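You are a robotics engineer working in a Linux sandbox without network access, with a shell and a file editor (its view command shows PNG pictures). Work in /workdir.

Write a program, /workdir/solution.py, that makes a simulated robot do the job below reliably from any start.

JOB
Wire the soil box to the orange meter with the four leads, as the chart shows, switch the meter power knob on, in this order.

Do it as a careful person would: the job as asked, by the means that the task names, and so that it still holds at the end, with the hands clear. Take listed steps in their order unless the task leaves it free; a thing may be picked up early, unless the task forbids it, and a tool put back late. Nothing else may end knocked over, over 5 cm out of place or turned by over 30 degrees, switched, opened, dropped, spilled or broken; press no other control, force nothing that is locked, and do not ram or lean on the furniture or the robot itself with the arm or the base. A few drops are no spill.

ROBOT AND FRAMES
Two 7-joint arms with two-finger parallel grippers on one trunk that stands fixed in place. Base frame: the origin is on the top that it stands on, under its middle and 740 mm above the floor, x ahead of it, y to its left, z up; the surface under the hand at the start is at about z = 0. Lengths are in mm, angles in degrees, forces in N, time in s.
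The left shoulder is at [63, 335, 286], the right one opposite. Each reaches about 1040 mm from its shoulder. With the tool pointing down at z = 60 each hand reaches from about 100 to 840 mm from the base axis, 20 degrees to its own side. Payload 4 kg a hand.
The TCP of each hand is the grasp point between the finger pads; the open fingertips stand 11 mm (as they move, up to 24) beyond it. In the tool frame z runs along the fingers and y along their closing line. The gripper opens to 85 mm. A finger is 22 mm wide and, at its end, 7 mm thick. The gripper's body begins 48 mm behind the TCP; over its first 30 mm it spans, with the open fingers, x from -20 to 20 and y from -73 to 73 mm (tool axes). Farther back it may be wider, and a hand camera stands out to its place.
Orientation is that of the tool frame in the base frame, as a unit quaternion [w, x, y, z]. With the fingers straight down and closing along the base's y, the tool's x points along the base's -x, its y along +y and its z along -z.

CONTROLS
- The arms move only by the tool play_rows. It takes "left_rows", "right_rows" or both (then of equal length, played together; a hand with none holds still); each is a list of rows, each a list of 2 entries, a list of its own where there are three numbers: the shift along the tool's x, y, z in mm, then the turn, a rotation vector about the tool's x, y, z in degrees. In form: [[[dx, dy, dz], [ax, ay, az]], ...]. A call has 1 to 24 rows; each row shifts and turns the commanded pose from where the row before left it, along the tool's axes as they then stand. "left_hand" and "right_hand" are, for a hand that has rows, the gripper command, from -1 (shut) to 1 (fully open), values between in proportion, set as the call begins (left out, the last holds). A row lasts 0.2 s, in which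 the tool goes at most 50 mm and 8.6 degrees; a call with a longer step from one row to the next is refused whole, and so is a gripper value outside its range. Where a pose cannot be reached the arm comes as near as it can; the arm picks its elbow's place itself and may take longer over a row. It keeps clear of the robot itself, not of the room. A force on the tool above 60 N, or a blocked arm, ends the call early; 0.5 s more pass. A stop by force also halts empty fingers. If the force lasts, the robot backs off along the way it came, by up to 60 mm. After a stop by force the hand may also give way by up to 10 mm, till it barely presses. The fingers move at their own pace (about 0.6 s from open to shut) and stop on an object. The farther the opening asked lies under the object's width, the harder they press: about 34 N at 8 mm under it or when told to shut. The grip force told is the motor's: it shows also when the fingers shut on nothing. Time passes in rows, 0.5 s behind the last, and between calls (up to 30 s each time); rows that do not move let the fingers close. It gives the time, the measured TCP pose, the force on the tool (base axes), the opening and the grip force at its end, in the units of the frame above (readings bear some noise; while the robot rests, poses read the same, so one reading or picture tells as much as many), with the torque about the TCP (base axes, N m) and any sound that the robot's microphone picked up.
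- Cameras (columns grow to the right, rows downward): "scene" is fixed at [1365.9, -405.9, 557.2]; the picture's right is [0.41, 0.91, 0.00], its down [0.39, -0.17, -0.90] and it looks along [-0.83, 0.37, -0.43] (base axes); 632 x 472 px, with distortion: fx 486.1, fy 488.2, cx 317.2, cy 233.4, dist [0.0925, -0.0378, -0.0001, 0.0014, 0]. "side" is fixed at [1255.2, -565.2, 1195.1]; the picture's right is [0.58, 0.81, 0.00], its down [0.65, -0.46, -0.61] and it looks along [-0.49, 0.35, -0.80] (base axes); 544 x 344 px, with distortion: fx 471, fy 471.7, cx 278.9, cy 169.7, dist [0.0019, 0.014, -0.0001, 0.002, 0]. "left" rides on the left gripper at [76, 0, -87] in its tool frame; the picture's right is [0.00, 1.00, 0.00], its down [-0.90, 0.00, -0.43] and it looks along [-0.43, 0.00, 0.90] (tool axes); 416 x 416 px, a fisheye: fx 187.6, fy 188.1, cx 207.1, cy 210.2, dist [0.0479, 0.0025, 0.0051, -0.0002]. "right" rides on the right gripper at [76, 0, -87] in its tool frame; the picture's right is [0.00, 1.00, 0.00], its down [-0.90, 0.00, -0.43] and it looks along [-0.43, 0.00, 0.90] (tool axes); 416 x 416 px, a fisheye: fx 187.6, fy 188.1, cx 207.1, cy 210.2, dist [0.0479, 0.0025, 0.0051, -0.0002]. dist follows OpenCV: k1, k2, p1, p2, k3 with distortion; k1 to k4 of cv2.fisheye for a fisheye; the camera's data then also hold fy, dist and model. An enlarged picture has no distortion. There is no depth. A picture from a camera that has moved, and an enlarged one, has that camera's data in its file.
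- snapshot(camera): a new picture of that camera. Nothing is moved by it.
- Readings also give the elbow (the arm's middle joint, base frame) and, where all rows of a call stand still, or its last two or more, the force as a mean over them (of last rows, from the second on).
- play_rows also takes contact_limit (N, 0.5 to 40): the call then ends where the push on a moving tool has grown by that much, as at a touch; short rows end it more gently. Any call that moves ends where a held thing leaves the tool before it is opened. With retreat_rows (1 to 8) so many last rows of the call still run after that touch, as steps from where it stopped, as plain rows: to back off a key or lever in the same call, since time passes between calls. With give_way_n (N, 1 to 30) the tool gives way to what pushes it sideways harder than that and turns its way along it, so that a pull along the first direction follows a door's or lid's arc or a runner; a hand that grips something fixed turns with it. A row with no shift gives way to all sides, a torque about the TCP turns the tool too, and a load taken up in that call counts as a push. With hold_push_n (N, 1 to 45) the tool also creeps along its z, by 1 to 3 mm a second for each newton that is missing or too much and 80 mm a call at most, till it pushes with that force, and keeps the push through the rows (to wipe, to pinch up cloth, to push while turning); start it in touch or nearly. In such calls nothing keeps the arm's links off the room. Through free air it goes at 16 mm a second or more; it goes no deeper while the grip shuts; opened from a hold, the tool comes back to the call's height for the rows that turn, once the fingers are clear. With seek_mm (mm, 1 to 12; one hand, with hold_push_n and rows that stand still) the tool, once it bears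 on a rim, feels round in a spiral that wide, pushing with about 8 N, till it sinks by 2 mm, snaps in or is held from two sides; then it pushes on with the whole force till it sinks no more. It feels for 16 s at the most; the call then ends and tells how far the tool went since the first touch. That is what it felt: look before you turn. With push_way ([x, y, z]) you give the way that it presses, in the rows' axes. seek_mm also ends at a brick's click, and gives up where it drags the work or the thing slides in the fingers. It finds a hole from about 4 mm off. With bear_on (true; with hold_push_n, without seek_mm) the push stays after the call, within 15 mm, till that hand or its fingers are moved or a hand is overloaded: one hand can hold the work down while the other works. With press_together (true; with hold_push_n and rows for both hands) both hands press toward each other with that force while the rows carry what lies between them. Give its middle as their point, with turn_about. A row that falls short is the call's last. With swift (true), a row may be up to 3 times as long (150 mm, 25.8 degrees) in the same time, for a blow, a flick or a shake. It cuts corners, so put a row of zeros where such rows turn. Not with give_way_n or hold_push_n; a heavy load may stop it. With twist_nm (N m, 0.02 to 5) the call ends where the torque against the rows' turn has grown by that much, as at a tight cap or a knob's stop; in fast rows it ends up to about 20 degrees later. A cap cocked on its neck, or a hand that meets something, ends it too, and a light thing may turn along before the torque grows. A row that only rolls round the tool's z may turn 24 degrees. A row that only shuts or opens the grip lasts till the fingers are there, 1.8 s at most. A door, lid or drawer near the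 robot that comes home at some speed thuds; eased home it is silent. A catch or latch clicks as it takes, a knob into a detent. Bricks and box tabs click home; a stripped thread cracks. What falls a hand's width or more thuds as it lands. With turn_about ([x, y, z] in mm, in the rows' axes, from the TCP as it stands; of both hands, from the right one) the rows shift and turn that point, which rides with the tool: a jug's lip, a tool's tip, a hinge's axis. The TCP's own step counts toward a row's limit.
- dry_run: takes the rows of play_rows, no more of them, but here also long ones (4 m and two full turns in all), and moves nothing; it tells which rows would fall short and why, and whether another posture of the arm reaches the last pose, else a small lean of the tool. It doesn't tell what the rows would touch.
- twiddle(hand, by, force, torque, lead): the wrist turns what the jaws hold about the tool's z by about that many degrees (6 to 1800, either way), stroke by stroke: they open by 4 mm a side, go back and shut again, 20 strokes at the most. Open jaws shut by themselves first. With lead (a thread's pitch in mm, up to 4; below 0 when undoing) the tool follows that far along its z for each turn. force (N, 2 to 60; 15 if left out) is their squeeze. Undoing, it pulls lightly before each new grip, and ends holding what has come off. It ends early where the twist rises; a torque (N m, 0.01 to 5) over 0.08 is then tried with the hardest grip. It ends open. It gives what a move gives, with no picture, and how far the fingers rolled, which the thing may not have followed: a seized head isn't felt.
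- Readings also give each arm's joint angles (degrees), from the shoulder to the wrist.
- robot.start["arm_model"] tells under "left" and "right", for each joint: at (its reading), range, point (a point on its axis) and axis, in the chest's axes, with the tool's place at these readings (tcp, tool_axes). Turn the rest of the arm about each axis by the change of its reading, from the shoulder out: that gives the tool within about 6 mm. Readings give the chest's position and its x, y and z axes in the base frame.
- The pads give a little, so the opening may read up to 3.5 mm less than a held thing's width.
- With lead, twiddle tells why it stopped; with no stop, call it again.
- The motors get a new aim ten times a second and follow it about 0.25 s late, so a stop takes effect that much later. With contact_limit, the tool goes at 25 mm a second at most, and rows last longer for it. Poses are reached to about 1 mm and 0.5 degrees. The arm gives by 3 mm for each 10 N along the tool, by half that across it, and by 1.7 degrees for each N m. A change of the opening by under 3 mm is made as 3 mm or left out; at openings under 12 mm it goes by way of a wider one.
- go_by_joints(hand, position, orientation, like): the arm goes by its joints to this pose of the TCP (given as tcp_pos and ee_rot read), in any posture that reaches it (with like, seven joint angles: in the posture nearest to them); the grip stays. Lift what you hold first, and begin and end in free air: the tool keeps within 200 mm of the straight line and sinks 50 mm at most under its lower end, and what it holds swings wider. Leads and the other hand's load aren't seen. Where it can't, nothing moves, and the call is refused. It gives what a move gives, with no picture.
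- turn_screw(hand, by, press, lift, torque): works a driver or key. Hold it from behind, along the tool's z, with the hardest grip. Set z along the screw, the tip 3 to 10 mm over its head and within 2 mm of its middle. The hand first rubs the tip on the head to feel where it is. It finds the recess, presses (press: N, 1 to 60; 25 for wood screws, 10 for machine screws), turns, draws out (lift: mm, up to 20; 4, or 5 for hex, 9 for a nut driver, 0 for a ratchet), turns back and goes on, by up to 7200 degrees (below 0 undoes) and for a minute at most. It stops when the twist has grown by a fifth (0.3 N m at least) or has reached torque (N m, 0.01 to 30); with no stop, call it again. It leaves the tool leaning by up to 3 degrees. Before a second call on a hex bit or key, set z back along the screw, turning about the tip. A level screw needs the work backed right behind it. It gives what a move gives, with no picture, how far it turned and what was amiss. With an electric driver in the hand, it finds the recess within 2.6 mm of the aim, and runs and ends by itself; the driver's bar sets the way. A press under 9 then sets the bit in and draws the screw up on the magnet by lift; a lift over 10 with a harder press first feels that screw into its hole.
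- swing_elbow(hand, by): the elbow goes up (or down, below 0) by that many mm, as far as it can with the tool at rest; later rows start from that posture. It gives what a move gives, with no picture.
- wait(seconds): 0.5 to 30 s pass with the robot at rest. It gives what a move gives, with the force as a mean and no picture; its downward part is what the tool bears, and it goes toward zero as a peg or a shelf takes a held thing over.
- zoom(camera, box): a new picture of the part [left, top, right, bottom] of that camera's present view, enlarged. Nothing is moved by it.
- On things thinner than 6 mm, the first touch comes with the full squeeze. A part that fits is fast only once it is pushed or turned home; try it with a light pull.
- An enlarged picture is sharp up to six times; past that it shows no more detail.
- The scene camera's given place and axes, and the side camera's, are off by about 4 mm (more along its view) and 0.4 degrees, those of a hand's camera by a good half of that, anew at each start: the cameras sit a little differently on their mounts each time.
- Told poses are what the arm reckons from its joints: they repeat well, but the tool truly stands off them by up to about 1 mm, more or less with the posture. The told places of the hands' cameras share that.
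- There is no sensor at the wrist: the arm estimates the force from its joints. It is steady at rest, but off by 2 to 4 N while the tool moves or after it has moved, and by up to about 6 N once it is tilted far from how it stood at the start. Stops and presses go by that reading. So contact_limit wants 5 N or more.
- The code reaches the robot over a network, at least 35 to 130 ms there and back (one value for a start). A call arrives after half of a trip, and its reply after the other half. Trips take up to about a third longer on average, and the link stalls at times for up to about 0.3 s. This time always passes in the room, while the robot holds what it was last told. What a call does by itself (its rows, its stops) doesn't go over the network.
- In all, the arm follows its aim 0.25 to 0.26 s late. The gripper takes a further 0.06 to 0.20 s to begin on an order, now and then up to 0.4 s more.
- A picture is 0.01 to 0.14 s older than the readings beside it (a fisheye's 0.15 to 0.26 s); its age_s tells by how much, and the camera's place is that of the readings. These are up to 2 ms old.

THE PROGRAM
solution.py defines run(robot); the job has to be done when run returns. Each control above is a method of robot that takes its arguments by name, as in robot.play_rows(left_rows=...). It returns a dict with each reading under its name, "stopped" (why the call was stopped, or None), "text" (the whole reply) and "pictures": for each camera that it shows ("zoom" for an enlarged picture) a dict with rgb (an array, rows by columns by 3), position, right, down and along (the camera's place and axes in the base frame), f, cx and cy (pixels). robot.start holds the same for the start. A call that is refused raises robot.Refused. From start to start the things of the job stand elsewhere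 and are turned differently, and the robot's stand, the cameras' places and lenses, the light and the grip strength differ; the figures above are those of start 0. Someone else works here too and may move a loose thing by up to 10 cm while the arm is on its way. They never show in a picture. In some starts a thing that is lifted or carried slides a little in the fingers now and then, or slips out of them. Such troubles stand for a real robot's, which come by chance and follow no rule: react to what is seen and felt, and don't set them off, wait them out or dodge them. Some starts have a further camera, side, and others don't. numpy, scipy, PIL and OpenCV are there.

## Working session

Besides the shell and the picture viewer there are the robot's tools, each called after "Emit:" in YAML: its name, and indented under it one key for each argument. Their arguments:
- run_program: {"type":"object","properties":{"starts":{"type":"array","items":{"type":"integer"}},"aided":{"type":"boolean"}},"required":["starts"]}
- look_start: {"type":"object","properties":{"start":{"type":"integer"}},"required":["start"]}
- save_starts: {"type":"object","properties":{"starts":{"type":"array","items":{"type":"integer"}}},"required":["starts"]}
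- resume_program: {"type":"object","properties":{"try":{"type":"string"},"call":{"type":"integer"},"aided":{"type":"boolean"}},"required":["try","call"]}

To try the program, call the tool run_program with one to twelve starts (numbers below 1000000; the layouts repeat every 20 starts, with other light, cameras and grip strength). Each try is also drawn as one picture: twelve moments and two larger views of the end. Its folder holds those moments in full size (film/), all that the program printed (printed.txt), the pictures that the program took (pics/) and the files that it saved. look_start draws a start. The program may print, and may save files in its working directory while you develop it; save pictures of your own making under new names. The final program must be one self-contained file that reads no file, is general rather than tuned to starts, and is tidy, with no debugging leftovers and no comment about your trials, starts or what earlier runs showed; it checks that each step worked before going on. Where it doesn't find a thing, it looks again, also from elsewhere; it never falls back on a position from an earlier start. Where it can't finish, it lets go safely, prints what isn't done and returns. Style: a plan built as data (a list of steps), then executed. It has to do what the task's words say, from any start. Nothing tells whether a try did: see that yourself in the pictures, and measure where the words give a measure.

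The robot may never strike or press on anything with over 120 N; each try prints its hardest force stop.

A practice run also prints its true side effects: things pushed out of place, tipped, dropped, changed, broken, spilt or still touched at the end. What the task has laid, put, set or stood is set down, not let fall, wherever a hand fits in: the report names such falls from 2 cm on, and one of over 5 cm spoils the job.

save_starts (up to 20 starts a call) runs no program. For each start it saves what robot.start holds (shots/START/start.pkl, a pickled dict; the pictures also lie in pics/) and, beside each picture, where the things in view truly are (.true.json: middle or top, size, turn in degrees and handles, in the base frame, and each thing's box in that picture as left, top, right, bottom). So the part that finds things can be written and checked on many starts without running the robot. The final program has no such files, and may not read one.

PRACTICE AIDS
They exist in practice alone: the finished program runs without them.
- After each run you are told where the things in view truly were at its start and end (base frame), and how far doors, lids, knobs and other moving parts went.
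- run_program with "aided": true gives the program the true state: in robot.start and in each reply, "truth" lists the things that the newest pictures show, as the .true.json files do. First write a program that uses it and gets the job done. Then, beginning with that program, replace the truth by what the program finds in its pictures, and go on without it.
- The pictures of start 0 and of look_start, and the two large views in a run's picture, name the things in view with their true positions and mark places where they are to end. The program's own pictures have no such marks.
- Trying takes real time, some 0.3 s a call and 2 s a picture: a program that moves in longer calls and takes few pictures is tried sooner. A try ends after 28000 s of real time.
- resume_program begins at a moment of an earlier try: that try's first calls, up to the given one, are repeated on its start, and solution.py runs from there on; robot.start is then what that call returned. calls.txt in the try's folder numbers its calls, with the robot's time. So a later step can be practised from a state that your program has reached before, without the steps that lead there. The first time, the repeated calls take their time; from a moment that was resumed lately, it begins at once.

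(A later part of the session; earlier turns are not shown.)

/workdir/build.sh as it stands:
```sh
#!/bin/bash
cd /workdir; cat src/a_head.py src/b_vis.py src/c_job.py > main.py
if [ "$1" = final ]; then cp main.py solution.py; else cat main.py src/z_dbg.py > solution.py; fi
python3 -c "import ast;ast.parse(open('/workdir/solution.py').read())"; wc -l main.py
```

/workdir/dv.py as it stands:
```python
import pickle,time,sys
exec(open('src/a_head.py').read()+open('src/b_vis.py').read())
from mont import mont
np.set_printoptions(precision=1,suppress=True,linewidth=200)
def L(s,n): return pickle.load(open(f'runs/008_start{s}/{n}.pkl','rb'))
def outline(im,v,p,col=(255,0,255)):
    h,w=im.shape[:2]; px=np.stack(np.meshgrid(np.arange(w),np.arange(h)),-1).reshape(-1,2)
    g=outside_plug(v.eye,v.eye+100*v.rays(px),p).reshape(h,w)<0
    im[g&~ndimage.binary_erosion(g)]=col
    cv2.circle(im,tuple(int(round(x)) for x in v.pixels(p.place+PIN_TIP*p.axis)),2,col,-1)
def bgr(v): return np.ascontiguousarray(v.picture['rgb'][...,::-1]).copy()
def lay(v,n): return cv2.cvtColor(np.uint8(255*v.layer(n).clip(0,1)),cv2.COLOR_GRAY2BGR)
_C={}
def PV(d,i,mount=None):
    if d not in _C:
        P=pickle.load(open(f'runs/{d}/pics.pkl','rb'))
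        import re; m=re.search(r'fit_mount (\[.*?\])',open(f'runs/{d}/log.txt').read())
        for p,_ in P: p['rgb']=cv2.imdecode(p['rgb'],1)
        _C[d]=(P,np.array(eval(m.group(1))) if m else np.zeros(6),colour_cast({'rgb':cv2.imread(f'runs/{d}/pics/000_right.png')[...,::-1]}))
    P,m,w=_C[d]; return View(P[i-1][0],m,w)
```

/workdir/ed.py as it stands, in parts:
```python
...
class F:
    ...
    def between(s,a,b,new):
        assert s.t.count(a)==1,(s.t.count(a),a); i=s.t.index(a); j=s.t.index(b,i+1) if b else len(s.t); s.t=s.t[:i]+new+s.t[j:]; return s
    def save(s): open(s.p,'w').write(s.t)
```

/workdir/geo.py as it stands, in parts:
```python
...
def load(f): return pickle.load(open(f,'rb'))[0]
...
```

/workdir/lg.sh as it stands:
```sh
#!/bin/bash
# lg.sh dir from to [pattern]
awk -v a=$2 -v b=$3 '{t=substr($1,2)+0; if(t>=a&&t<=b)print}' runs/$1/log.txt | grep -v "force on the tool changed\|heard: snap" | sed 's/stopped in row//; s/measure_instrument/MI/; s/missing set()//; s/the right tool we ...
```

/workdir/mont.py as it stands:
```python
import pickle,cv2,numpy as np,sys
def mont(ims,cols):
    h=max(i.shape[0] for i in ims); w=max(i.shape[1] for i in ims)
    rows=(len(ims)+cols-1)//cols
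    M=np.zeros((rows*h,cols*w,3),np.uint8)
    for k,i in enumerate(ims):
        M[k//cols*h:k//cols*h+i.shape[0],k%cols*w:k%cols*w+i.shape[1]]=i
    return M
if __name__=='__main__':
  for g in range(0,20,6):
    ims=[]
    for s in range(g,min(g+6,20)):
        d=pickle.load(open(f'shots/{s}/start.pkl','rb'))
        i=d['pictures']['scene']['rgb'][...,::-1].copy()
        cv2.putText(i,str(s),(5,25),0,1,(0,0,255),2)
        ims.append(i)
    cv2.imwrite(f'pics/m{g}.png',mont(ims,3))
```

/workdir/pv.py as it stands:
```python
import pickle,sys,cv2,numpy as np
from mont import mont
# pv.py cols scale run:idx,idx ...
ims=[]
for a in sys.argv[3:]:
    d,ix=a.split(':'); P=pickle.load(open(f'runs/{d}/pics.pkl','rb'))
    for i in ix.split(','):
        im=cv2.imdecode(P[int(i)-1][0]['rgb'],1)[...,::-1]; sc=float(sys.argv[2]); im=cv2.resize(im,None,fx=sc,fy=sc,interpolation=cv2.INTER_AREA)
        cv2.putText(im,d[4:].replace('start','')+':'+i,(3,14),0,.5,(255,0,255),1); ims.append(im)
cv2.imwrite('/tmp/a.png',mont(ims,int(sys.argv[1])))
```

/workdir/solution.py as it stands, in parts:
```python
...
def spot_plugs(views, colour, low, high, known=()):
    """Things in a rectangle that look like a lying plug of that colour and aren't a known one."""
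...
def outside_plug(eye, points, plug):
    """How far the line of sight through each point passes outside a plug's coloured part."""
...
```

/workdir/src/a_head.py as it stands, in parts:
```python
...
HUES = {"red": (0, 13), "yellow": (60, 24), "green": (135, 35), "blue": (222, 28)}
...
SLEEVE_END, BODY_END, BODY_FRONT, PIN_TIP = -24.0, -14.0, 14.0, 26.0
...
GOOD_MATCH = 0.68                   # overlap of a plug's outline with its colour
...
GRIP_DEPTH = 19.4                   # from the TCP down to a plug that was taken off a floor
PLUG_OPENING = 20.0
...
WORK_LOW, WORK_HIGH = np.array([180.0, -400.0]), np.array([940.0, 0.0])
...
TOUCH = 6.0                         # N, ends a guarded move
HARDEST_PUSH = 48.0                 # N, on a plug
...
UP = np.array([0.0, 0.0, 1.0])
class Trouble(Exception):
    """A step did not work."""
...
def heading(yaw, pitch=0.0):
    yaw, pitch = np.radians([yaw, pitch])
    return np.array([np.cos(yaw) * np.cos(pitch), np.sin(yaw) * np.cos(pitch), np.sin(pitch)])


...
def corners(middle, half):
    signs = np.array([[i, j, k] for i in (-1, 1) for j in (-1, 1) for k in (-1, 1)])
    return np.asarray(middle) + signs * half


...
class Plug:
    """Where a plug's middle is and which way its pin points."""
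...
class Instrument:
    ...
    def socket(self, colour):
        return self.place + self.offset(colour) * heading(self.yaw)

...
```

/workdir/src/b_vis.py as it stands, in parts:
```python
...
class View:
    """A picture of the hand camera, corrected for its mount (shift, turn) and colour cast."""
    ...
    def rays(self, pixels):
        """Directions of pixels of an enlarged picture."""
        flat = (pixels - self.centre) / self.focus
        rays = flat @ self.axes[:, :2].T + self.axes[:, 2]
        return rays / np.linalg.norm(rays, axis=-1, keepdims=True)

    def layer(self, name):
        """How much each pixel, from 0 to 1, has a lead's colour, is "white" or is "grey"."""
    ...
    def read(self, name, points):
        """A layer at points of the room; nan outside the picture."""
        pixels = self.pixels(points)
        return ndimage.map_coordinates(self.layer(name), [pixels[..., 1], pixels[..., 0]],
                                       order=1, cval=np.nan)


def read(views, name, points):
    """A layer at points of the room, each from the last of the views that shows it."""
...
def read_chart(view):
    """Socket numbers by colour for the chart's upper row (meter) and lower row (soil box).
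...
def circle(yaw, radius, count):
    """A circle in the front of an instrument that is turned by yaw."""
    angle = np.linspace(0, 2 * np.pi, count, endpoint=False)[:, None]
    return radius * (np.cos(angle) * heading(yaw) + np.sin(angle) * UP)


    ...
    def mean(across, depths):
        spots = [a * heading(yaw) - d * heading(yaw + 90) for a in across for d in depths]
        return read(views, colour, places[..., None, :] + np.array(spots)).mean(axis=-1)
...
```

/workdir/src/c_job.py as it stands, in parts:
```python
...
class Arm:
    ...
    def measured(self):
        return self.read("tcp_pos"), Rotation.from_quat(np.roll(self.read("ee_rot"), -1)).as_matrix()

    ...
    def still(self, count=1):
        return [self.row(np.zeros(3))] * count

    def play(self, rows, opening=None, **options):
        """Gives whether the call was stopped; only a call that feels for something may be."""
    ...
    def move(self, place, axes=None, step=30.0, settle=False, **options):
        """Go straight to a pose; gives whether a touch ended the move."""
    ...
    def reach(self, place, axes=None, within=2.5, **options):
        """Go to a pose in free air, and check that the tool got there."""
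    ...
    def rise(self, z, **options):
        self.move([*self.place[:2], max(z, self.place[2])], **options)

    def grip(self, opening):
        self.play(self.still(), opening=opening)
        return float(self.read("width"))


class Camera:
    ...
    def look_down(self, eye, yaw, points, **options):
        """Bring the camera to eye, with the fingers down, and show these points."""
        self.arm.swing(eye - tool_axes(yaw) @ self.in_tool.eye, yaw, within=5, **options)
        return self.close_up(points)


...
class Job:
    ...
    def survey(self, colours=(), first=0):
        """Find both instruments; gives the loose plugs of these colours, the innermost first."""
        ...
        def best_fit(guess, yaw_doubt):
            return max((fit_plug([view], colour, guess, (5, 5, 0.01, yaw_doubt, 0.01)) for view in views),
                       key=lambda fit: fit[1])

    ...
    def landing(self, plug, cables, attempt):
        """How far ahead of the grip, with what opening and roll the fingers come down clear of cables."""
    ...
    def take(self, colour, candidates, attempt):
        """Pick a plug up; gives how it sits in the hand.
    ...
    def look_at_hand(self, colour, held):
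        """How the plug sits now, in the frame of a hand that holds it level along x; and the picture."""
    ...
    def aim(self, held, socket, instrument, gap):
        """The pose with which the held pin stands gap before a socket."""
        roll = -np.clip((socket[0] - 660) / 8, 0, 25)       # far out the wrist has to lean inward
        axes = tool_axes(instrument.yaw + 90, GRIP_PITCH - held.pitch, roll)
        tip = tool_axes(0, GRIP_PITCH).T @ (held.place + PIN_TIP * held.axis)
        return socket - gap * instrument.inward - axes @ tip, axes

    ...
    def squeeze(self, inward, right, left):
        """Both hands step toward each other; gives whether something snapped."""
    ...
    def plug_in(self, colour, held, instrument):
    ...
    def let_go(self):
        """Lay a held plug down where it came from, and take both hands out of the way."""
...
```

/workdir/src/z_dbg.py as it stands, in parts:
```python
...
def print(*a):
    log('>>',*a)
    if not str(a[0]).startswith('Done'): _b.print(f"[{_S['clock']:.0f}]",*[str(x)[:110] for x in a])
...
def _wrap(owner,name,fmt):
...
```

```bash
cd /workdir; sed -n 292,328p src/c_job.py; python3 pv.py 3 0.8 011_start25:1,2,3 011_start26:1,2,3
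```

```text
            arm.grip(wide)
            arm.move(grip + (arm.place - grip) @ down * down, step=6)
        touched = arm.move(grip + 5 * down, step=3, contact_limit=TOUCH)
        if touched:
            arm.move(arm.place + 0.6 * UP)
        width = arm.grip(0)
        place, axes = self.taken_from = arm.measured()
        held = Plug(tool_axes(0, GRIP_PITCH) @ axes.T @ (plug.place - place), 0.0)
        felt = GRIP_DEPTH + HAND_Y[-1] * abs(np.sin(np.radians(roll)))     # if they touched the plug's floor
        perched = place[2] - felt > LYING_Z + 2.5 and -held.place[2] > felt + 2.5
        if perched or not 9.5 < width < 13.5:
            raise Trouble(f"the fingers don't get round the {colour} plug")
        if touched and (ahead or abs(held.place[2] + felt) < 3.5):
            held.place[2] = -felt

        over_pin = along[(along > max(ahead - GRIP_BEHIND, BODY_END)) & (along < PIN_TIP + 4) & (across < 10)]
        if plug.place[2] > 30 or len(over_pin) > 10:        # out of a socket, or from under a cable
            arm.move(arm.place + 2 * UP - (PIN_TIP + 6 - np.min(over_pin, initial=12)) * forward, step=8)
        arm.move(arm.place - 50 * down, step=15, settle=True)
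        return self.look_at_hand(colour, held)[0]

    def look_at_hand(self, colour, held):
        """How the plug sits now, in the frame of a hand that holds it level along x; and the picture."""
        place, axes = self.right.measured()
        level = tool_axes(0, GRIP_PITCH) @ axes.T
        view = self.camera.close_up(place + corners(held.place + [14, 0, 0], [42, 14, 0]) @ level)
        turned, match = fit_plug([view.moved(level, place)], colour, held, (3, 2, 0.01, 1, 6))
        if abs(turned.pitch - held.pitch) > 4:
            held = turned
        else:
            held, match = fit_plug([view.moved(level, place)], colour, held, (3, 2, 0.01, 1, 0.01))
        if self.right.read("width") < 8 or match < 0.5:
            raise Trouble(f"the {colour} plug isn't in the hand")
        if abs(held.pitch) > 14 or not -3 < held.place[0] - 2 < 9:
            raise Trouble(f"the {colour} plug sits badly in the hand")
        return held, view
```

View /tmp/a.png

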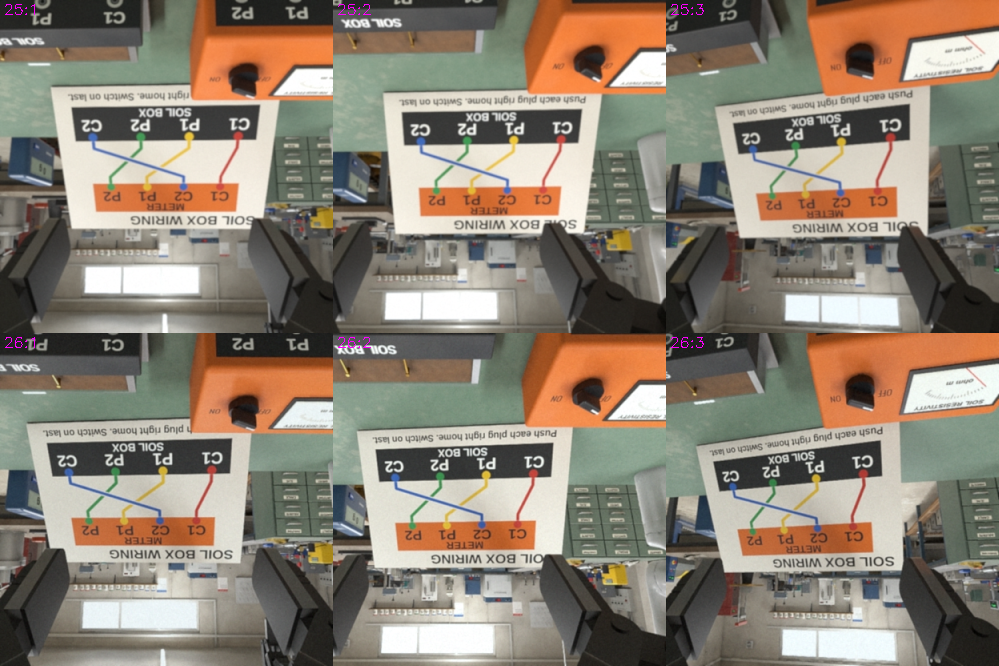

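```bash
cd /workdir; cat > t1.py <<'E'
from dv import *
ims=[]
for d in ['011_start25','011_start26','011_start24']:
    v=PV(d,1); print(v.white)
    ims.append(cv2.resize(bgr(v)[60:260,30:330],None,fx=1.3,fy=1.3))
    m=np.zeros(v.layer('red').shape+(3,),np.uint8)
    for c,k in dict(red=(0,0,255),yellow=(0,255,255),green=(0,255,0),blue=(255,100,0)).items():
        m[v.layer(c)>0.6]=k
        depth = ndimage.distance_transform_edt(v.layer(c) > 0.6)
        cores, _ = ndimage.label((depth > 3.2) & (depth > 0.7 * ndimage.maximum_filter(depth, 21)))
        boxes = [box for box in ndimage.find_objects(cores) if max(cores[box].shape) < 12]
        print(d,c,[(b[1].start,b[0].start,round(depth[b].max(),1)) for b in boxes])
    ims.append(cv2.resize(m[60:260,30:330],None,fx=1.3,fy=1.3,interpolation=0))
cv2.imwrite('/tmp/a.png',mont(ims,2))
E
python3 t1.py
```

```text
[1.  1.  0.9]
011_start25 red [(294, 167, np.float64(5.7)), (274, 231, np.float64(4.5)), (27, 294, np.float64(3.6))]
011_start25 yellow [(234, 168, np.float64(6.4)), (183, 231, np.float64(4.1))]
011_start25 green [(173, 169, np.float64(5.4))]
011_start25 blue [(113, 169, np.float64(5.8)), (229, 232, np.float64(3.6))]
[1.  1.  0.9]
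011_start26 red [(261, 168, np.float64(5.7)), (244, 232, np.float64(4.5))]
011_start26 yellow [(201, 170, np.float64(6.0)), (154, 233, np.float64(4.1))]
011_start26 green [(142, 171, np.float64(5.4))]
011_start26 blue [(83, 172, np.float64(5.8)), (199, 233, np.float64(3.6))]
[1.1 1.  0.9]
011_start24 red [(282, 171, np.float64(5.8)), (261, 234, np.float64(4.5)), (23, 294, np.float64(6.3))]
011_start24 yellow [(220, 171, np.float64(5.8)), (171, 234, np.float64(4.0))]
011_start24 green [(161, 172, np.float64(5.4)), (127, 235, np.float64(3.6))]
011_start24 blue [(101, 172, np.float64(5.8)), (50, 186, np.float64(5.0)), (45, 187, np.float64(7.1)), (216, 234, np.float64(4.0))]
```

View /tmp/a.png

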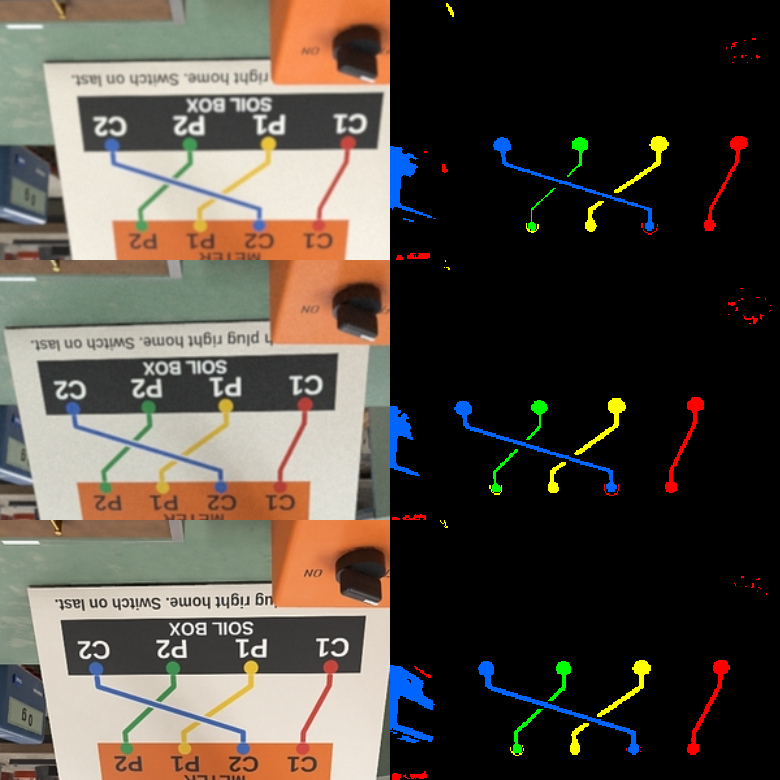

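```bash
cd /workdir; cat ed.py; cat > e1.py <<'E'
from ed import F
F('b_vis.py').between('def read_chart(view):','def circle(','''def read_chart(view):
    """Socket numbers by colour for the chart's upper row (meter) and lower row (soil box).

    Each line ends in two dots, and the dots stand in two evenly spaced rows.
    """
    dots = []
    for colour in HUES:
        paint = view.layer(colour)
        dotness = ndimage.gaussian_filter(paint, 2.5) - ndimage.gaussian_filter(paint, 7.0)
        peaks = np.argwhere((dotness > 0.22) & (dotness == ndimage.maximum_filter(dotness, 25)))
        scored = [(dotness[tuple(peak)], view.rays(peak[::-1])) for peak in peaks]
        dots.append([(score, ray / ray[1]) for score, ray in sorted(scored, key=lambda dot: -dot[0])[:7]])
    rows = []
    for row in itertools.product(*dots):
        scores, places = map(np.array, zip(*row))
        order = np.argsort(places[:, 0])
        steps = np.diff(places[order], axis=0)
        pace = steps.mean(axis=0)
        if pace[0] > 3 * abs(pace[2]) + 0.04 and np.abs(steps - pace).max() < 0.15 * pace[0]:
            rows.append((scores.mean(), places.mean(axis=0), pace[0], dict(zip(HUES, np.argsort(order).tolist()))))
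    rows.sort(key=lambda row: -row[0])
    for (_, first, pace, one), (score, second, _, other) in itertools.product(rows[:1], rows[1:]):
        aside, _, above = (first - second) / pace
        if score > 0.4 and abs(aside) < 1 and 0.6 < abs(above) < 2.5:
            return (one, other) if above > 0 else (other, one)
    return None


''').save()
E
python3 e1.py; cat > t1.py <<'E'
src=open('src/b_vis.py').read()
from dv import *
import glob,os
exec(src.replace("    rows.sort(key=lambda row: -row[0])\n","    rows.sort(key=lambda row: -row[0]); global RR; RR=[round(float(r[0]),2) for r in rows[:4]]\n"))
rng=np.random.default_rng(0)
for d in sorted(glob.glob('runs/01[01]_*')+glob.glob('runs/009_*')):
    d=d[5:]
    if not os.path.exists(f'runs/{d}/pics.pkl'): continue
    for i in ([1,2,3] if d[-2:] in('25','26') else [1]):
        v=PV(d,i); out=[]
        for blur,noise,cast,gain in [(0,0,1,1),(.8,4,1,1),(1.2,6,1,1),(.6,4,(1.06,1,.94),1),(.6,4,(.94,1,1.06),1),(.6,5,1,.6),(.6,3,1,1.35)]:
            im=v.picture['rgb'].astype(np.float32)
            if blur: im=cv2.GaussianBlur(im,(0,0),blur)
            im=np.clip(im*cast*gain+noise*rng.normal(size=im.shape),0,255).astype(np.uint8)
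            r=read_chart(View({**v.picture,'rgb':im},white=v.white))
            out.append(r and ''.join(str(x) for w in r for x in w.values()))
            if not blur: R0=RR
        print(d,i,R0,out)
E
python3 t1.py
```

```text
import re
class F:
    def __init__(s,p): s.p='/workdir/src/'+p; s.t=open(s.p).read()
    def r(s,a,b):
        assert s.t.count(a)==1,(s.t.count(a),a[:70]); s.t=s.t.replace(a,b); return s
    def between(s,a,b,new):
        assert s.t.count(a)==1,(s.t.count(a),a); i=s.t.index(a); j=s.t.index(b,i+1) if b else len(s.t); s.t=s.t[:i]+new+s.t[j:]; return s
    def save(s): open(s.p,'w').write(s.t)
009_start0 1 [0.58, 0.55, 0.39, 0.36] ['02310123', '02310123', '02310123', '02310123', '02310123', '02310123', '02310123']
009_start1 1 [0.57, 0.56] ['02310123', '02310123', '02310123', '02310123', '02310123', '02310123', '02310123']
009_start7 1 [0.58, 0.57] ['02310123', '02310123', '02310123', '02310123', '02310123', '02310123', '02310123']
010_start0 1 [0.58, 0.55, 0.39] ['02310123', '02310123', '02310123', '02310123', '02310123', '02310123', '02310123']
010_start1 1 [0.57, 0.56] ['02310123', '02310123', '02310123', '02310123', '02310123', '02310123', '02310123']
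010_start2 1 [0.58, 0.56] ['02310123', '02310123', '02310123', '02310123', '02310123', '02310123', '02310123']
010_start3 1 [0.58, 0.56] ['02310123', '02310123', '02310123', '02310123', '02310123', '02310123', '02310123']
011_start24 1 [0.58, 0.55, 0.41] ['02310123', '02310123', '02310123', '02310123', '02310123', '02310123', '02310123']
011_start25 1 [0.58, 0.54] ['02310123', '02310123', '02310123', '02310123', '02310123', '02310123', '02310123']
011_start25 2 [0.59, 0.54] ['02310123', '02310123', '02310123', '02310123', '02310123', '02310123', '02310123']
011_start25 3 [0.59, 0.53] ['02310123', '02310123', '02310123', '02310123', '02310123', '02310123', '02310123']
011_start26 1 [0.58, 0.54, 0.43, 0.43] ['02310123', '02310123', '02310123', '02310123', '02310123', '02310123', '02310123']
011_start26 2 [0.59, 0.55] ['02310123', '02310123', '02310123', '02310123', '02310123', '02310123', '02310123']
011_start26 3 [0.59, 0.52] ['02310123', '02310123', '02310123', '02310123', '02310123', '02310123', '02310123']
011_start28 1 [0.58, 0.56, 0.41, 0.41] ['02310123', '02310123', '02310123', '02310123', '02310123', '02310123', '02310123']
011_start29 1 [0.58, 0.56] ['02310123', '02310123', '02310123', '02310123', '02310123', '02310123', '02310123']
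011_start30 1 [0.59, 0.56] ['02310123', '02310123', '02310123', '02310123', '02310123', '02310123', '02310123']
011_start31 1 [0.59, 0.55] ['02310123', '02310123', '02310123', '02310123', '02310123', '02310123', '02310123']
011_start32 1 [0.58, 0.55] ['02310123', '02310123', '02310123', '02310123', '02310123', '02310123', '02310123']
```

```bash
cd /workdir; sed -i 's/if score > 0.4 and abs(aside)/if score > 0.45 and abs(aside)/' src/b_vis.py; ./lg.sh 011_start32 290 600 | grep -v "^.* MI " | head -70; echo; grep -n -B6 "doesn't get" runs/011_start24/log.txt | cut -c1-200
```

```text
[292s c227 p62] measure_plug blue P[667.2 -297.6 11.8] y176.9 p0.0 
[292s c227 p62] landing (0, 20.0, 0) 0
[303s c235 p63] look_at_hand P[4.8 -0.6 -19.4] y0.1 p-0.0 0.84 11.8
[309s c239 p64] look_at_hand P[5.5 0.3 -19.4] y0.2 p0.0 0.85 11.8
[309s c239 p64] line_up [-1. 1.9 0. ] 1.04 
[315s c242 p64] back_up [0.4 140.6 -0.2]
[316s c244 p65] look_at_hand P[5.7 0.5 -19.4] y0.3 p0.0 0.82 11.8
[316s c244 p65] line_up [-0.3 0.6 0. ] 0.97 
[334s c265 p65] press_home False 4.9/-2 4.9/-2 4.8/1 5.0/7 5.7/10 6.5/14 7.0/17 7.6/19 8.3/21 8.9/24 11.0/24 12.9/26 15.6/26 17.9/27 17.9/35 18.0/32 17.8/37 17.8/41 17.5/
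[337s c269 p66] >> Trying again: the blue plug sits badly in the hand
[354s c283 p70] survey {'blue': [P[674.8 -298.1 9.5] y164.9 p0.0]}
[360s c287 p72] measure_plug blue P[674.1 -298.2 9.6] y164.8 p0.0 
[360s c287 p72] landing (0, 20.0, 0) 0
[371s c295 p73] look_at_hand P[6.2 -0.6 -19.4] y0.3 p-0.0 0.85 11.8
[377s c299 p74] look_at_hand P[6.4 0.6 -19.4] y0.5 p-0.0 0.80 11.8
[377s c299 p74] line_up [0.2 1.1 0. ] 1.06 
[382s c302 p74] back_up [-0.6 140.4 -0.1]
[384s c304 p75] look_at_hand P[6.6 0.6 -19.4] y0.6 p-0.0 0.83 11.8
[384s c304 p75] line_up [0.3 0.1 -0. ] 0.91 
[397s c308 p75] ! 3 sank [': [0.6, 4.9, -1.4]']
[411s c327 p75] press_home False 3.3/-1 8.6/-1 8.7/5 8.6/7 8.6/12 9.3/17 9.8/20 10.4/24 12.2/26 13.5/26 16.1/26 19.2/25 19.8/29 19.7/33 19.6/43 19.6/42 19.5/48 19.7/45 19
[414s c330 p76] >> Trying again: the blue plug sits badly in the hand
[431s c344 p80] survey {'blue': [P[680.7 -299.1 9.5] y150.1 p-0.0]}
[436s c348 p82] measure_plug blue P[681.4 -298.9 11. ] y150.2 p-5.5 
[436s c348 p82] landing (-33, 20.0, 0) 0
[447s c355 p82] >> Trying again: the fingers don't get round the blue plug
[454s c363 p86] survey {'blue': [P[654.7 -285.2 9.5] y151.3 p0.0]}
[459s c367 p88] measure_plug blue P[654.6 -284.9 11.6] y150.0 p0.0 
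[459s c367 p88] landing (0, 20.0, 0) 0
[468s c373 p88] >> Trying again: the fingers don't get round the blue plug
[474s c381 p92] survey {'blue': [P[655.5 -284.7 9.5] y151.3 p-0.0]}
[479s c385 p94] measure_plug blue P[654.9 -284.4 12.4] y149.5 p0.0 
[479s c385 p94] landing (0, 20.0, 0) 0
[489s c392 p95] look_at_hand P[3.3 -0.5 -19.4] y-0.3 p-6.9 0.86 11.5
[494s c395 p96] look_at_hand P[3.1 0.9 -19.4] y0.2 p-6.9 0.80 11.5
[494s c395 p96] line_up [0. 1.6 0. ] 0.99 
[499s c398 p96] back_up [0.1 140.2 0.1]
[500s c400 p97] look_at_hand P[3.2 0.7 -19.4] y0.5 p-6.9 0.81 11.5
[500s c400 p97] line_up [0.1 -0. 0. ] 0.97 
[520s c403 p97] ! [': [2.4, 7.5, 7.3]']
[524s c407 p97] ! 1 (right hand): the held thing left the tool; the comma []
[524s c407 p97] >> Trying again: 1 (right hand): the held thing left the tool; the commanded pose is now the measured one
[533s c417 p101] survey {'blue': [P[386.4 -148.4 40. ] y93.4 p0.0]}
[538s c421 p103] measure_plug blue P[387.1 -147.4 39.1] y92.1 p0.0 
[538s c421 p103] landing (-33, 20.0, 0) 36
[553s c432 p104] look_at_hand P[4.4 0.6 -14.4] y0.2 p0.0 0.89 11.5
[556s c435 p105] look_at_hand P[4.3 0.4 -14.4] y0.0 p0.0 0.81 11.5
[556s c435 p105] line_up [0.2 1.7 0. ] 1.04 
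[562s c438 p105] back_up [-1.4 140.5 0.1]
[563s c440 p106] look_at_hand P[4.7 0.4 -14.4] y0.1 p0.0 0.82 11.5
[563s c440 p106] line_up [-0.2 0.4 0. ] 0.89 
[573s c452 p106] press_home True -1.0/-1 5.6/8 5.7/11 5.8/16 6.4/20 4.1/-0 4.1/-0 4.0/4 4.0/9 6.6/9 7.2/12 7.7/15 8.4/19 8.8/23 end 13.11 
[578s c456 p106] >> Done: plug the blue lead into the meter
[581s c461 p110] survey {'green': [P[474.2 -143.7 9.5] y82.2 p0.0, P[465.6 -314.2 9.5] y12.1 p0.0]}
[591s c469 p114] measure_plug green P[465.7 -313.4 11.1] y11.9 p0.0 
[591s c469 p114] landing (0, 20.0, 0) 348

100-[314s c237 p59] measure_instrument meter [ 409.8 -130.2] -0.40 True 2 ['m0.90', 'r0.87', 'm0.87', 'r0.88']
101-[314s c238 p60] measure_instrument soil box [ 709.3 -128.4] -0.41 True 3 ['m0.83', 'm0.82', 'r0.75', 'm0.86']
102-[314s c238 p60] survey {'blue': [P[ 849.6 -143.3    9.5] y84.5 p0.0, P[ 676.1 -309.     9.5] y179.7 p0.0]}
103-[318s c239 p60]    !  ['right hand out of reach, approached as far as the arm can: row 9 (row 9: joint 4 at its en']
104-[319s c240 p60]    !  ['right hand out of reach, approached as far as the arm can: row 1 (row 1: joint 4 at its en']
105-[321s c241 p60]    !  ['right hand out of reach, approached as far as the arm can: row 1 (row 1: joint 4 at its en']
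106:[321s c241 p60] >> Trying again: the right hand doesn't get to [897. -72. 138.]
```

```bash
cd /workdir; python3 pv.py 4 0.62 011_start32:65,66,76,81,82,87,88,94,95,97,102,104; grep -h press_home runs/011_start32/log.txt | cut -c1-260; sed -n '/^\[436s/,/^\[469s/p' runs/011_start32/log.txt | cut -c1-200 | grep -v measure_instr; sed -n '348,356p;367,374p' runs/011_start32/calls.txt | cut -c1-250
```

```text
[85s c55 p20] press_home True 2.5/2 7.5/-1 7.6/3 7.6/9 7.8/13 8.6/18 9.3/21 end 13.51 
[141s c97 p29] press_home True 2.9/6 8.0/-1 8.0/2 8.0/5 8.0/7 8.0/10 8.0/12 8.4/16 8.7/18 9.9/20 end 14.29 
[185s c135 p38] press_home True 5.5/0 5.5/0 5.4/4 5.9/5 6.7/7 7.5/11 end 10.30 
[230s c174 p47] press_home True 5.4/5 5.4/5 5.7/7 6.5/9 6.9/11 7.5/13 7.9/15 end 11.97 
[279s c214 p56] press_home True -1.4/-0 6.1/1 6.1/6 6.1/8 6.2/13 6.3/16 7.1/19 end 11.59 
[334s c265 p65] press_home False 4.9/-2 4.9/-2 4.8/1 5.0/7 5.7/10 6.5/14 7.0/17 7.6/19 8.3/21 8.9/24 11.0/24 12.9/26 15.6/26 17.9/27 17.9/35 18.0/32 17.8/37 17.8/41 17.5/50 end 17.68 
[411s c327 p75] press_home False 3.3/-1 8.6/-1 8.7/5 8.6/7 8.6/12 9.3/17 9.8/20 10.4/24 12.2/26 13.5/26 16.1/26 19.2/25 19.8/29 19.7/33 19.6/43 19.6/42 19.5/48 19.7/45 19.6/50 end 19.93 
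[573s c452 p106] press_home True -1.0/-1 5.6/8 5.7/11 5.8/16 6.4/20 4.1/-0 4.1/-0 4.0/4 4.0/9 6.6/9 7.2/12 7.7/15 8.4/19 8.8/23 end 13.11 
[635s c498 p117] press_home True 0.3/-2 7.1/0 7.0/2 7.1/5 7.1/8 7.1/9 7.1/12 7.4/14 7.9/16 8.2/18 end 12.74 
[683s c538 p126] press_home True 6.4/1 6.4/1 6.4/5 7.0/8 8.2/11 10.6/11 end 12.15 
[436s c348 p82] measure_plug blue P[ 681.4 -298.9   11. ] y150.2 p-5.5 
[436s c348 p82] landing (-33, 20.0, 0) 0
[447s c355 p82] >> Trying again: the fingers don't get round the blue plug
[454s c363 p86] survey {'blue': [P[ 654.7 -285.2    9.5] y151.3 p0.0]}
[459s c367 p88] measure_plug blue P[ 654.6 -284.9   11.6] y150.0 p0.0 
[459s c367 p88] landing (0, 20.0, 0) 0
[467s c371 p88]    ! stopped in row 8 (right hand): the force on the tool changed by as muc []
[468s c373 p88] >> Trying again: the fingers don't get round the blue plug
[474s c381 p92] survey {'blue': [P[ 655.5 -284.7    9.5] y151.3 p-0.0]}
[479s c385 p94] measure_plug blue P[ 654.9 -284.4   12.4] y149.5 p0.0 
[479s c385 p94] landing (0, 20.0, 0) 0
[486s c388 p94]    ! stopped in row 8 (right hand): the force on the tool changed by as muc []
[489s c392 p95] look_at_hand P[  3.3  -0.5 -19.4] y-0.3 p-6.9 0.86 11.5
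[494s c395 p96] look_at_hand P[  3.1   0.9 -19.4] y0.2 p-6.9 0.80 11.5
[494s c395 p96] line_up [0.  1.6 0. ] 0.99 
[499s c398 p96]    ! stopped in row 7 (left hand): the force on the tool changed by as much []
[499s c398 p96] back_up [  0.1 140.2   0.1]
[500s c400 p97] look_at_hand P[  3.2   0.7 -19.4] y0.5 p-6.9 0.81 11.5
[500s c400 p97] line_up [ 0.1 -0.   0. ] 0.97 
[503s c402 p97]    ! stopped in row 3 (right hand): the force on the tool changed by as muc []
[520s c403 p97]    !  ['the right tool went since the first touch: [2.4, 7.5, 7.3]']
[524s c407 p97]    ! stopped in row 1 (right hand): the held thing left the tool; the comma []
[524s c407 p97] >> Trying again: stopped in row 1 (right hand): the held thing left the tool; the commanded pose is now the measured one
[533s c417 p101] survey {'blue': [P[ 386.4 -148.4   40. ] y93.4 p0.0]}
[538s c421 p103] measure_plug blue P[ 387.1 -147.4   39.1] y92.1 p0.0 
[538s c421 p103] landing (-33, 20.0, 0) 36
[553s c432 p104] look_at_hand P[  4.4   0.6 -14.4] y0.2 p0.0 0.89 11.5
[556s c435 p105] look_at_hand P[  4.3   0.4 -14.4] y0.0 p0.0 0.81 11.5
[556s c435 p105] line_up [0.2 1.7 0. ] 1.04 
[562s c438 p105]    ! stopped in row 7 (left hand): the force on the tool changed by as much []
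[562s c438 p105] back_up [ -1.4 140.5   0.1]
[563s c440 p106] look_at_hand P[  4.7   0.4 -14.4] y0.1 p0.0 0.82 11.5
[563s c440 p106] line_up [-0.2  0.4  0. ] 0.89 
[566s c442 p106]    ! stopped in row 4 (right hand): the force on the tool changed by as muc []
[572s c450 p106]    !  ['heard: snap']
[573s c452 p106] press_home True -1.0/-1 5.6/8 5.7/11 5.8/16 6.4/20 4.1/-0 4.1/-0 4.0/4 4.0/9 6.6/9 7.2/12 7.7/15 8.4/19 8.8/23 end 13.11 
[578s c456 p106] >> Done: plug the blue lead into the meter
[581s c461 p110] survey {'green': [P[ 474.2 -143.7    9.5] y82.2 p0.0, P[ 465.6 -314.2    9.5] y12.1 p0.0]}
[591s c469 p114] measure_plug green P[ 465.7 -313.4   11.1] y11.9 p0.0 
[591s c469 p114] landing (0, 20.0, 0) 348
[598s c472 p114]    ! stopped in row 8 (right hand): the force on the tool changed by as muc []
[601s c476 p115] look_at_hand P[  4.3   1.2 -19.4] y-0.1 p-0.0 0.82 11.8
[606s c479 p116] look_at_hand P[  5.6   0.6 -19.4] y-0.0 p-0.0 0.81 11.8
[606s c479 p116] line_up [0.  0.3 0. ] 0.89 
[614s c482 p116]    ! stopped in row 7 (left hand): the force on the tool changed by as much []
[614s c482 p116] back_up [-0.8 89.2 -0.1]
[615s c484 p117] look_at_hand P[  5.9   1.  -19.4] y0.3 p-0.0 0.68 11.8
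[615s c484 p117] line_up [0.1 0.4 0. ] 0.86 
[618s c486 p117]    ! stopped in row 4 (right hand): the force on the tool changed by as muc []
[626s c487 p117]    ! stopped in row 3 (right hand): it sank and bears again, or is held fro ['the right tool went since the first touch: [-1.5, 6.2, 0.4]']
[633s c496 p117]    !  ['heard: snap']
[635s c498 p117] press_home True 0.3/-2 7.1/0 7.0/2 7.1/5 7.1/8 7.1/9 7.1/12 7.4/14 7.9/16 8.2/18 end 12.74 
[640s c502 p117] >> Done: plug the green lead into the soil box
[642s c507 p121] survey {'yellow': [P[ 620.  -193.3    9.5] y157.5 p-0.0]}
[648s c511 p123] measure_plug yellow P[ 620.9 -192.2   11.2] y158.2 p0.0 
[648s c511 p123] landing (0, 20.0, 0) 256
[656s c515 p123]    ! stopped in row 8 (right hand): the force on the tool changed by as muc []
[660s c520 p124] look_at_hand P[  4.3  -0.4 -19.4] y-0.1 p-0.0 0.84 11.8
[665s c523 p125] look_at_hand P[  4.8   0.9 -19.4] y0.7 p0.0 0.79 11.8
[665s c523 p125] line_up [-0.5  2.   0. ] 1.02 
[672s c526 p125]    ! stopped in row 7 (left hand): the force on the tool changed by as much []
[672s c526 p125] back_up [ -1.5 140.2   1.3]
[673s c528 p126] look_at_hand P[  5.2   0.3 -19.4] y0.4 p0.0 0.83 11.8
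[673s c528 p126] line_up [0.8 0.5 0. ] 0.94 
[677s c531 p126]    ! stopped in row 5 (right hand): the force on the tool changed by as muc []
[681s c536 p126]    !  ['heard: snap']
[683s c538 p126] press_home True 6.4/1 6.4/1 6.4/5 7.0/8 8.2/11 10.6/11 end 12.15 
[687s c542 p126] >> Done: plug the yellow lead into the meter
[690s c547 p130] survey {}
[690s c547 p130] >> Done: check the wiring
[696s c550 p131] measure_knob (array([470.6, -75.1, 109. ]), 150.0)
[706s c554 p131]    !  ['heard: click']
[710s c558 p132] measure_knob (array([470.1, -74.9, 109. ]), 31.0)
[710s c558 p132] >> Done: switch the meter on
[713s c559 p132] >> Done: take the hands away
348 436.6 s zoom
349 439.2 s play_rows
350 440.7 s play_rows
351 442.9 s play_rows
352 443.6 s play_rows
353 445.4 s play_rows
354 446.1 s play_rows
355 447.1 s play_rows
356 447.9 s play_rows
367 459.3 s zoom
368 461.8 s play_rows
369 463.3 s play_rows
370 464.5 s play_rows
371 466.7 s play_rows
372 467.4 s play_rows
373 468.4 s play_rows
374 469.1 s play_rows
```

View /tmp/a.png

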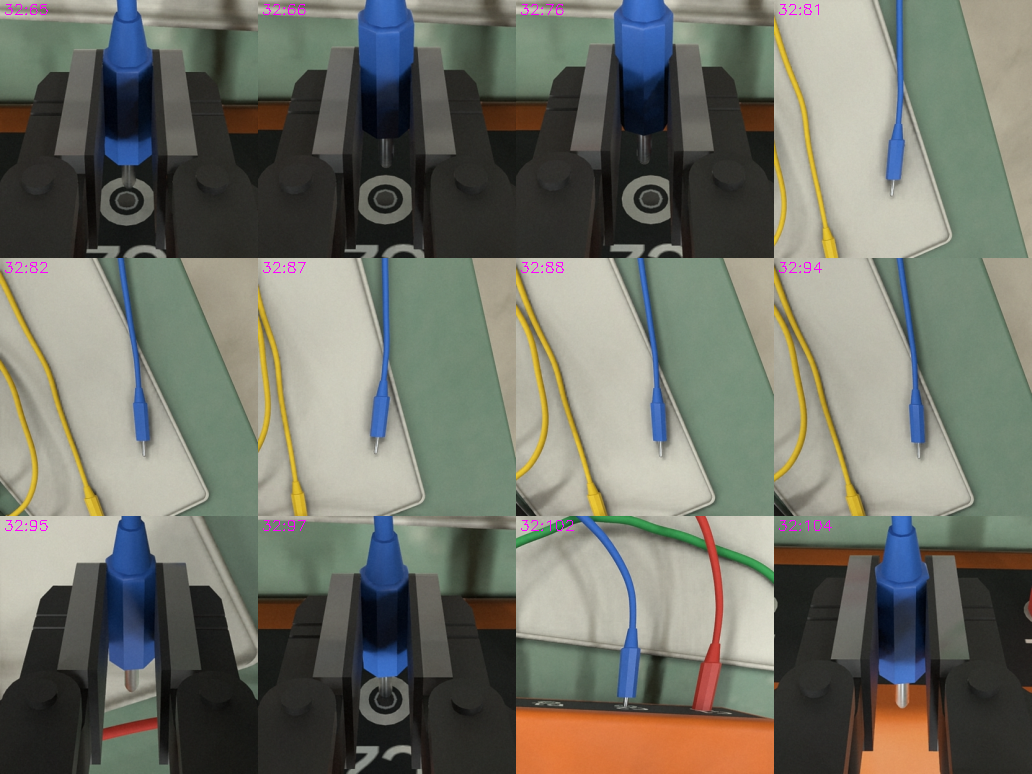

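```bash
cd /workdir; ls runs/011_start32; python3 - <<'E'
import json
for t in json.load(open('shots/0/pics/000_scene.true.json')) if isinstance(json.load(open('shots/0/pics/000_scene.true.json')),list) else json.load(open('shots/0/pics/000_scene.true.json'))['things']:
    if 'tray' in t['name'] or 'lead' in t['name']: print({k:v for k,v in t.items() if k!='box'})
E
sed -n '/^\[28[0-9]s/,/^\[292s/p' runs/011_start32/log.txt | cut -c1-160; grep fit_mount runs/011_start32/log.txt; sed -n 236,248p runs/011_start32/calls.txt
```

```text
calls.txt
film
film.png
log.txt
pics
pics.pkl
printed.txt
solution.py
{'name': 'red lead', 'centre': [310.0, -225.0, 6.0], 'corners': [[186.0, -218.0, 6.0], [190.0, -245.0, 6.0], [449.0, -236.0, 10.0], [447.0, -197.0, 10.0]], 'top_z': 10.0}
{'name': 'yellow lead', 'centre': [826.0, -221.0, 6.0], 'corners': [[686.0, -229.0, 10.0], [950.0, -250.0, 6.0], [954.0, -220.0, 6.0], [690.0, -189.0, 10.0]], 'top_z': 10.0}
{'name': 'green lead', 'centre': [314.0, -305.0, 6.0], 'corners': [[189.0, -297.0, 6.0], [188.0, -325.0, 6.0], [454.0, -316.0, 10.0], [452.0, -276.0, 10.0]], 'top_z': 10.0}
{'name': 'blue lead', 'centre': [819.0, -300.0, 6.0], 'corners': [[679.0, -308.0, 10.0], [935.0, -328.0, 6.0], [941.0, -292.0, 6.0], [682.0, -268.0, 10.0]], 'top_z': 10.0}
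{'name': 'left lead tray', 'centre': [342.0, -263.0, 4.0], 'size': [370.0, 170.0, 8.0], 'yaw': 3.0, 'tilt': 0, 'foot_top_z': [0.0, 8.0]}
[284s c218 p56] >> Done: plug the green lead into the meter
[286s c222 p59] measure_instrument meter [ 409.9 -131.5] 0.11 True 2 ['m0.88', 'r0.72', 'm0.87', 'r0.72']
[286s c223 p60] measure_instrument soil box [ 707.7 -128.3] 0.03 True 3 ['m0.82', 'm0.79', 'r0.58', 'm0.86']
[286s c223 p60] survey {'blue': [P[ 668.4 -298.     9.5] y176.9 p0.0]}
[292s c227 p62] measure_plug blue P[ 667.2 -297.6   11.8] y176.9 p0.0 
[35s c19 p11] fit_mount [1.28, -0.61, -0.89, 0.07, -0.05, -0.12] 8
236 306.3 s play_rows
237 308.1 s play_rows
238 309.2 s play_rows
239 309.3 s zoom
240 311.1 s play_rows
241 313.1 s play_rows
242 315.0 s play_rows
243 316.1 s play_rows
244 316.2 s zoom
245 317.4 s play_rows
246 319.0 s play_rows
247 319.8 s play_rows
248 320.5 s play_rows
```

```bash
cd /workdir; cat > e1.py <<'E'
from ed import F
F('a_head.py').r('import itertools\n','import itertools\nfrom contextlib import suppress\n').r(
"PLUG_OPENING = 20.0\n","FINGER_EDGE = 14.0                  # how far the fingers stand out ahead of the TCP, along a held plug\nPLUG_OPENING, SLEEVE_OPENING = 20.0, 7.5\n").save()
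f=F('c_job.py')
f.r('{f"{self.side}_hand": 2 * opening / 85 - 1}','{f"{self.side}_hand": min(1.0, 2 * opening / 85 - 1)}')
f.r('''        self.backing = None         # the instrument that the left hand stands behind
''','''        self.backing = None         # the instrument that the left hand stands behind
        self.grasps = 0             # tried since the last one that held
''')
f.r('''        for guess in spot_plugs(views, colour, WORK_LOW, WORK_HIGH, seated + plugs):
            plug, match = best_fit(guess, 10)
            if match > GOOD_MATCH - 0.08 and all(outside_plug(views[0].eye, plug.place[None], other) > 3
                                                 for other in seated + plugs):
''','''        taken = [Plug(plug.place - back * plug.axis, plug.yaw) for plug in seated + plugs for back in (0, 30)]
        for guess in spot_plugs(views, colour, WORK_LOW, WORK_HIGH, taken):
            plug, match = best_fit(guess, 10)
            if match > GOOD_MATCH - 0.08 and all(outside_plug(views[0].eye, plug.place[None], other) > 3
                                                 for other in taken + plugs):
''')
f.r('''            views = [self.camera.look_down(rough.place + 215 * UP + side * heading(yaw + 90), yaw,
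                                           corners(rough.place, [60, 60, 0]), opening=PLUG_OPENING)
                     for side in (-40, 40)]
''','''            try:
                views = [self.camera.look_down(rough.place + 215 * UP + side * heading(yaw + 90), yaw,
                                               corners(rough.place, [60, 60, 0]), opening=PLUG_OPENING)
                         for side in (-40, 40)]
            except Trouble:
                continue
''')
f.r('def landing(self, plug, cables, attempt):','def landing(self, plug, cables):')
f.r('        if attempt % 3 == 2:        # the shortest way has failed twice','        if self.grasps % 3 == 2:    # the shortest way has failed twice')
f.r('def take(self, colour, candidates, attempt):','def take(self, colour, candidates):')
f.r('''self.landing(plug, cables, attempt)
''','''self.landing(plug, cables)
        self.grasps += 1
''')
f.r('''        return self.look_at_hand(colour, held)[0]
''','''        held, _ = self.look_at_hand(colour, held)
        self.grasps = 0
        return held
''')
f.r('not -3 < held.place[0] - 2 < 9:','not -6 < held.place[0] < 12:')
f.between('    def press_home(','    def plug_in(','''    def push(self, held, socket, instrument):
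        """Close both hands in on a plug till it snaps home, and ease off; gives whether it did."""
        arm, inward, snapped = self.right, instrument.inward, False
        deepest = min(PIN_TIP - BODY_FRONT + 1, held.place[0] + PIN_TIP - FINGER_EDGE)
        for _ in range(20):
            force, depth = -arm.read("ft_force") @ inward, self.depth(held, socket, instrument)
            if snapped or force > (HARDEST_PUSH if depth > 3 else 15) or (force > 10 and depth > deepest):
                break
            snapped = self.squeeze(inward, 2.5, 2.0)
        leads = [(arm.place - arm.measured()[0]) @ inward, (self.left.measured()[0] - self.left.place) @ inward]
        for _ in range(2):
            self.squeeze(inward, *(-np.clip(leads, 0, 60) / 2))
        return snapped

    def shove(self, socket, instrument):
        """Let go of a plug that hangs in its socket, and push it home by the rear of its body."""
        arm, ahead = self.right, Plug(np.array([FINGER_EDGE - BODY_END, 0.0, 4 - GRIP_DEPTH]), 0.0)
        self.taken_from = None
        arm.grip(PLUG_OPENING)
        arm.reach(*self.aim(ahead, socket, instrument, 0), step=8, within=1.0)
        arm.grip(SLEEVE_OPENING)
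        arm.move(self.aim(ahead, socket, instrument, -9)[0], step=3, contact_limit=TOUCH)
        if "snap" not in arm.reading["text"] and not self.push(ahead, socket, instrument):
            raise Trouble(f"the plug doesn't snap into the {instrument.name}")

    def press_home(self, colour, held, socket, instrument):
        """Feel the pin into the socket and push it home; gives whether it found the socket."""
        arm = self.right
        arm.move(self.aim(held, socket, instrument, -9)[0], step=3, contact_limit=TOUCH)
        if "snap" not in arm.reading["text"] and self.depth(held, socket, instrument) < 4:
            arm.play(arm.still(3), hold_push_n=10, seek_mm=4, push_way=(arm.axes.T @ instrument.inward).tolist())
        if "snap" in arm.reading["text"] or self.push(held, socket, instrument):
            return True
        held, _ = self.look_at_hand(colour, held)       # it may have slid back in the fingers
        if self.depth(held, socket, instrument) < 3:
            return False
        self.shove(socket, instrument)
        return True

''')
f.r('if self.press_home(held, socket, instrument):','if self.press_home(colour, held, socket, instrument):')
f.between('        if spot is not None and arm.grip(0)','        arm.grip(max(','''        with suppress(Trouble):     # the plug may leave the fingers on the way
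            if spot is not None and arm.grip(0) > 8 and np.linalg.norm(arm.place - spot[0]) > 5:
                arm.move(arm.place + 25 * arm.axes[:, 0], step=10)
                arm.rise(spot[0][2] + 50)
                arm.move(spot[0] - 50 * spot[1][:, 2], spot[1], step=20)
                arm.move(spot[0], step=5, contact_limit=TOUCH)
''')
f.r('self.take(colour, plugs, attempt)','self.take(colour, plugs)')
f.r('''            job.let_go()
            return''','''            with suppress(Trouble, robot.Refused):
                job.let_go()
            return''')
f.save()
g=F('z_dbg.py')
g.r("lambda r,j,p,c,a:(r,int","lambda r,j,p,c:(r,int")
g.r("_wrap(Job,'press_home',","_wrap(Job,'shove',lambda r,j,s,i:('ok',))\n_wrap(Arm,'grip',lambda r,a,o:(o,r,a.read('gripper_force'),a.measured()[0]) if o in(0,SLEEVE_OPENING) else None)\n_wrap(Job,'push',")
g.save()
E
python3 e1.py; ./build.sh; cat > src/z_res.py <<'E'

def _resume(robot):
    robot.start={**robot.start,'pictures':robot.snapshot(camera='right')['pictures']}
    job=Job(robot); job.camera.mount=np.array([1.28, -0.61, -0.89, 0.07, -0.05, -0.12])
    job.meter.wiring=dict(red=0,yellow=2,green=3,blue=1); job.box.wiring=dict(red=0,yellow=1,green=2,blue=3)
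    job.meter.place,job.meter.yaw=np.array([409.9,-131.5,40]),.11
    job.box.place,job.box.yaw=np.array([707.7,-128.3,40]),.03
    job.meter.seated={'red','green'}; job.box.seated={'red','yellow','blue'}
    job.right.place,job.right.axes=job.right.measured()
    held,_=job.look_at_hand('blue',Plug(np.array([4.8,-.6,-19.4]),0.))
    job.plug_in('blue',held,job.meter)
    job.survey()
_run=_resume
E
cat src/z_res.py >> solution.py
```

```text
1026 main.py
```

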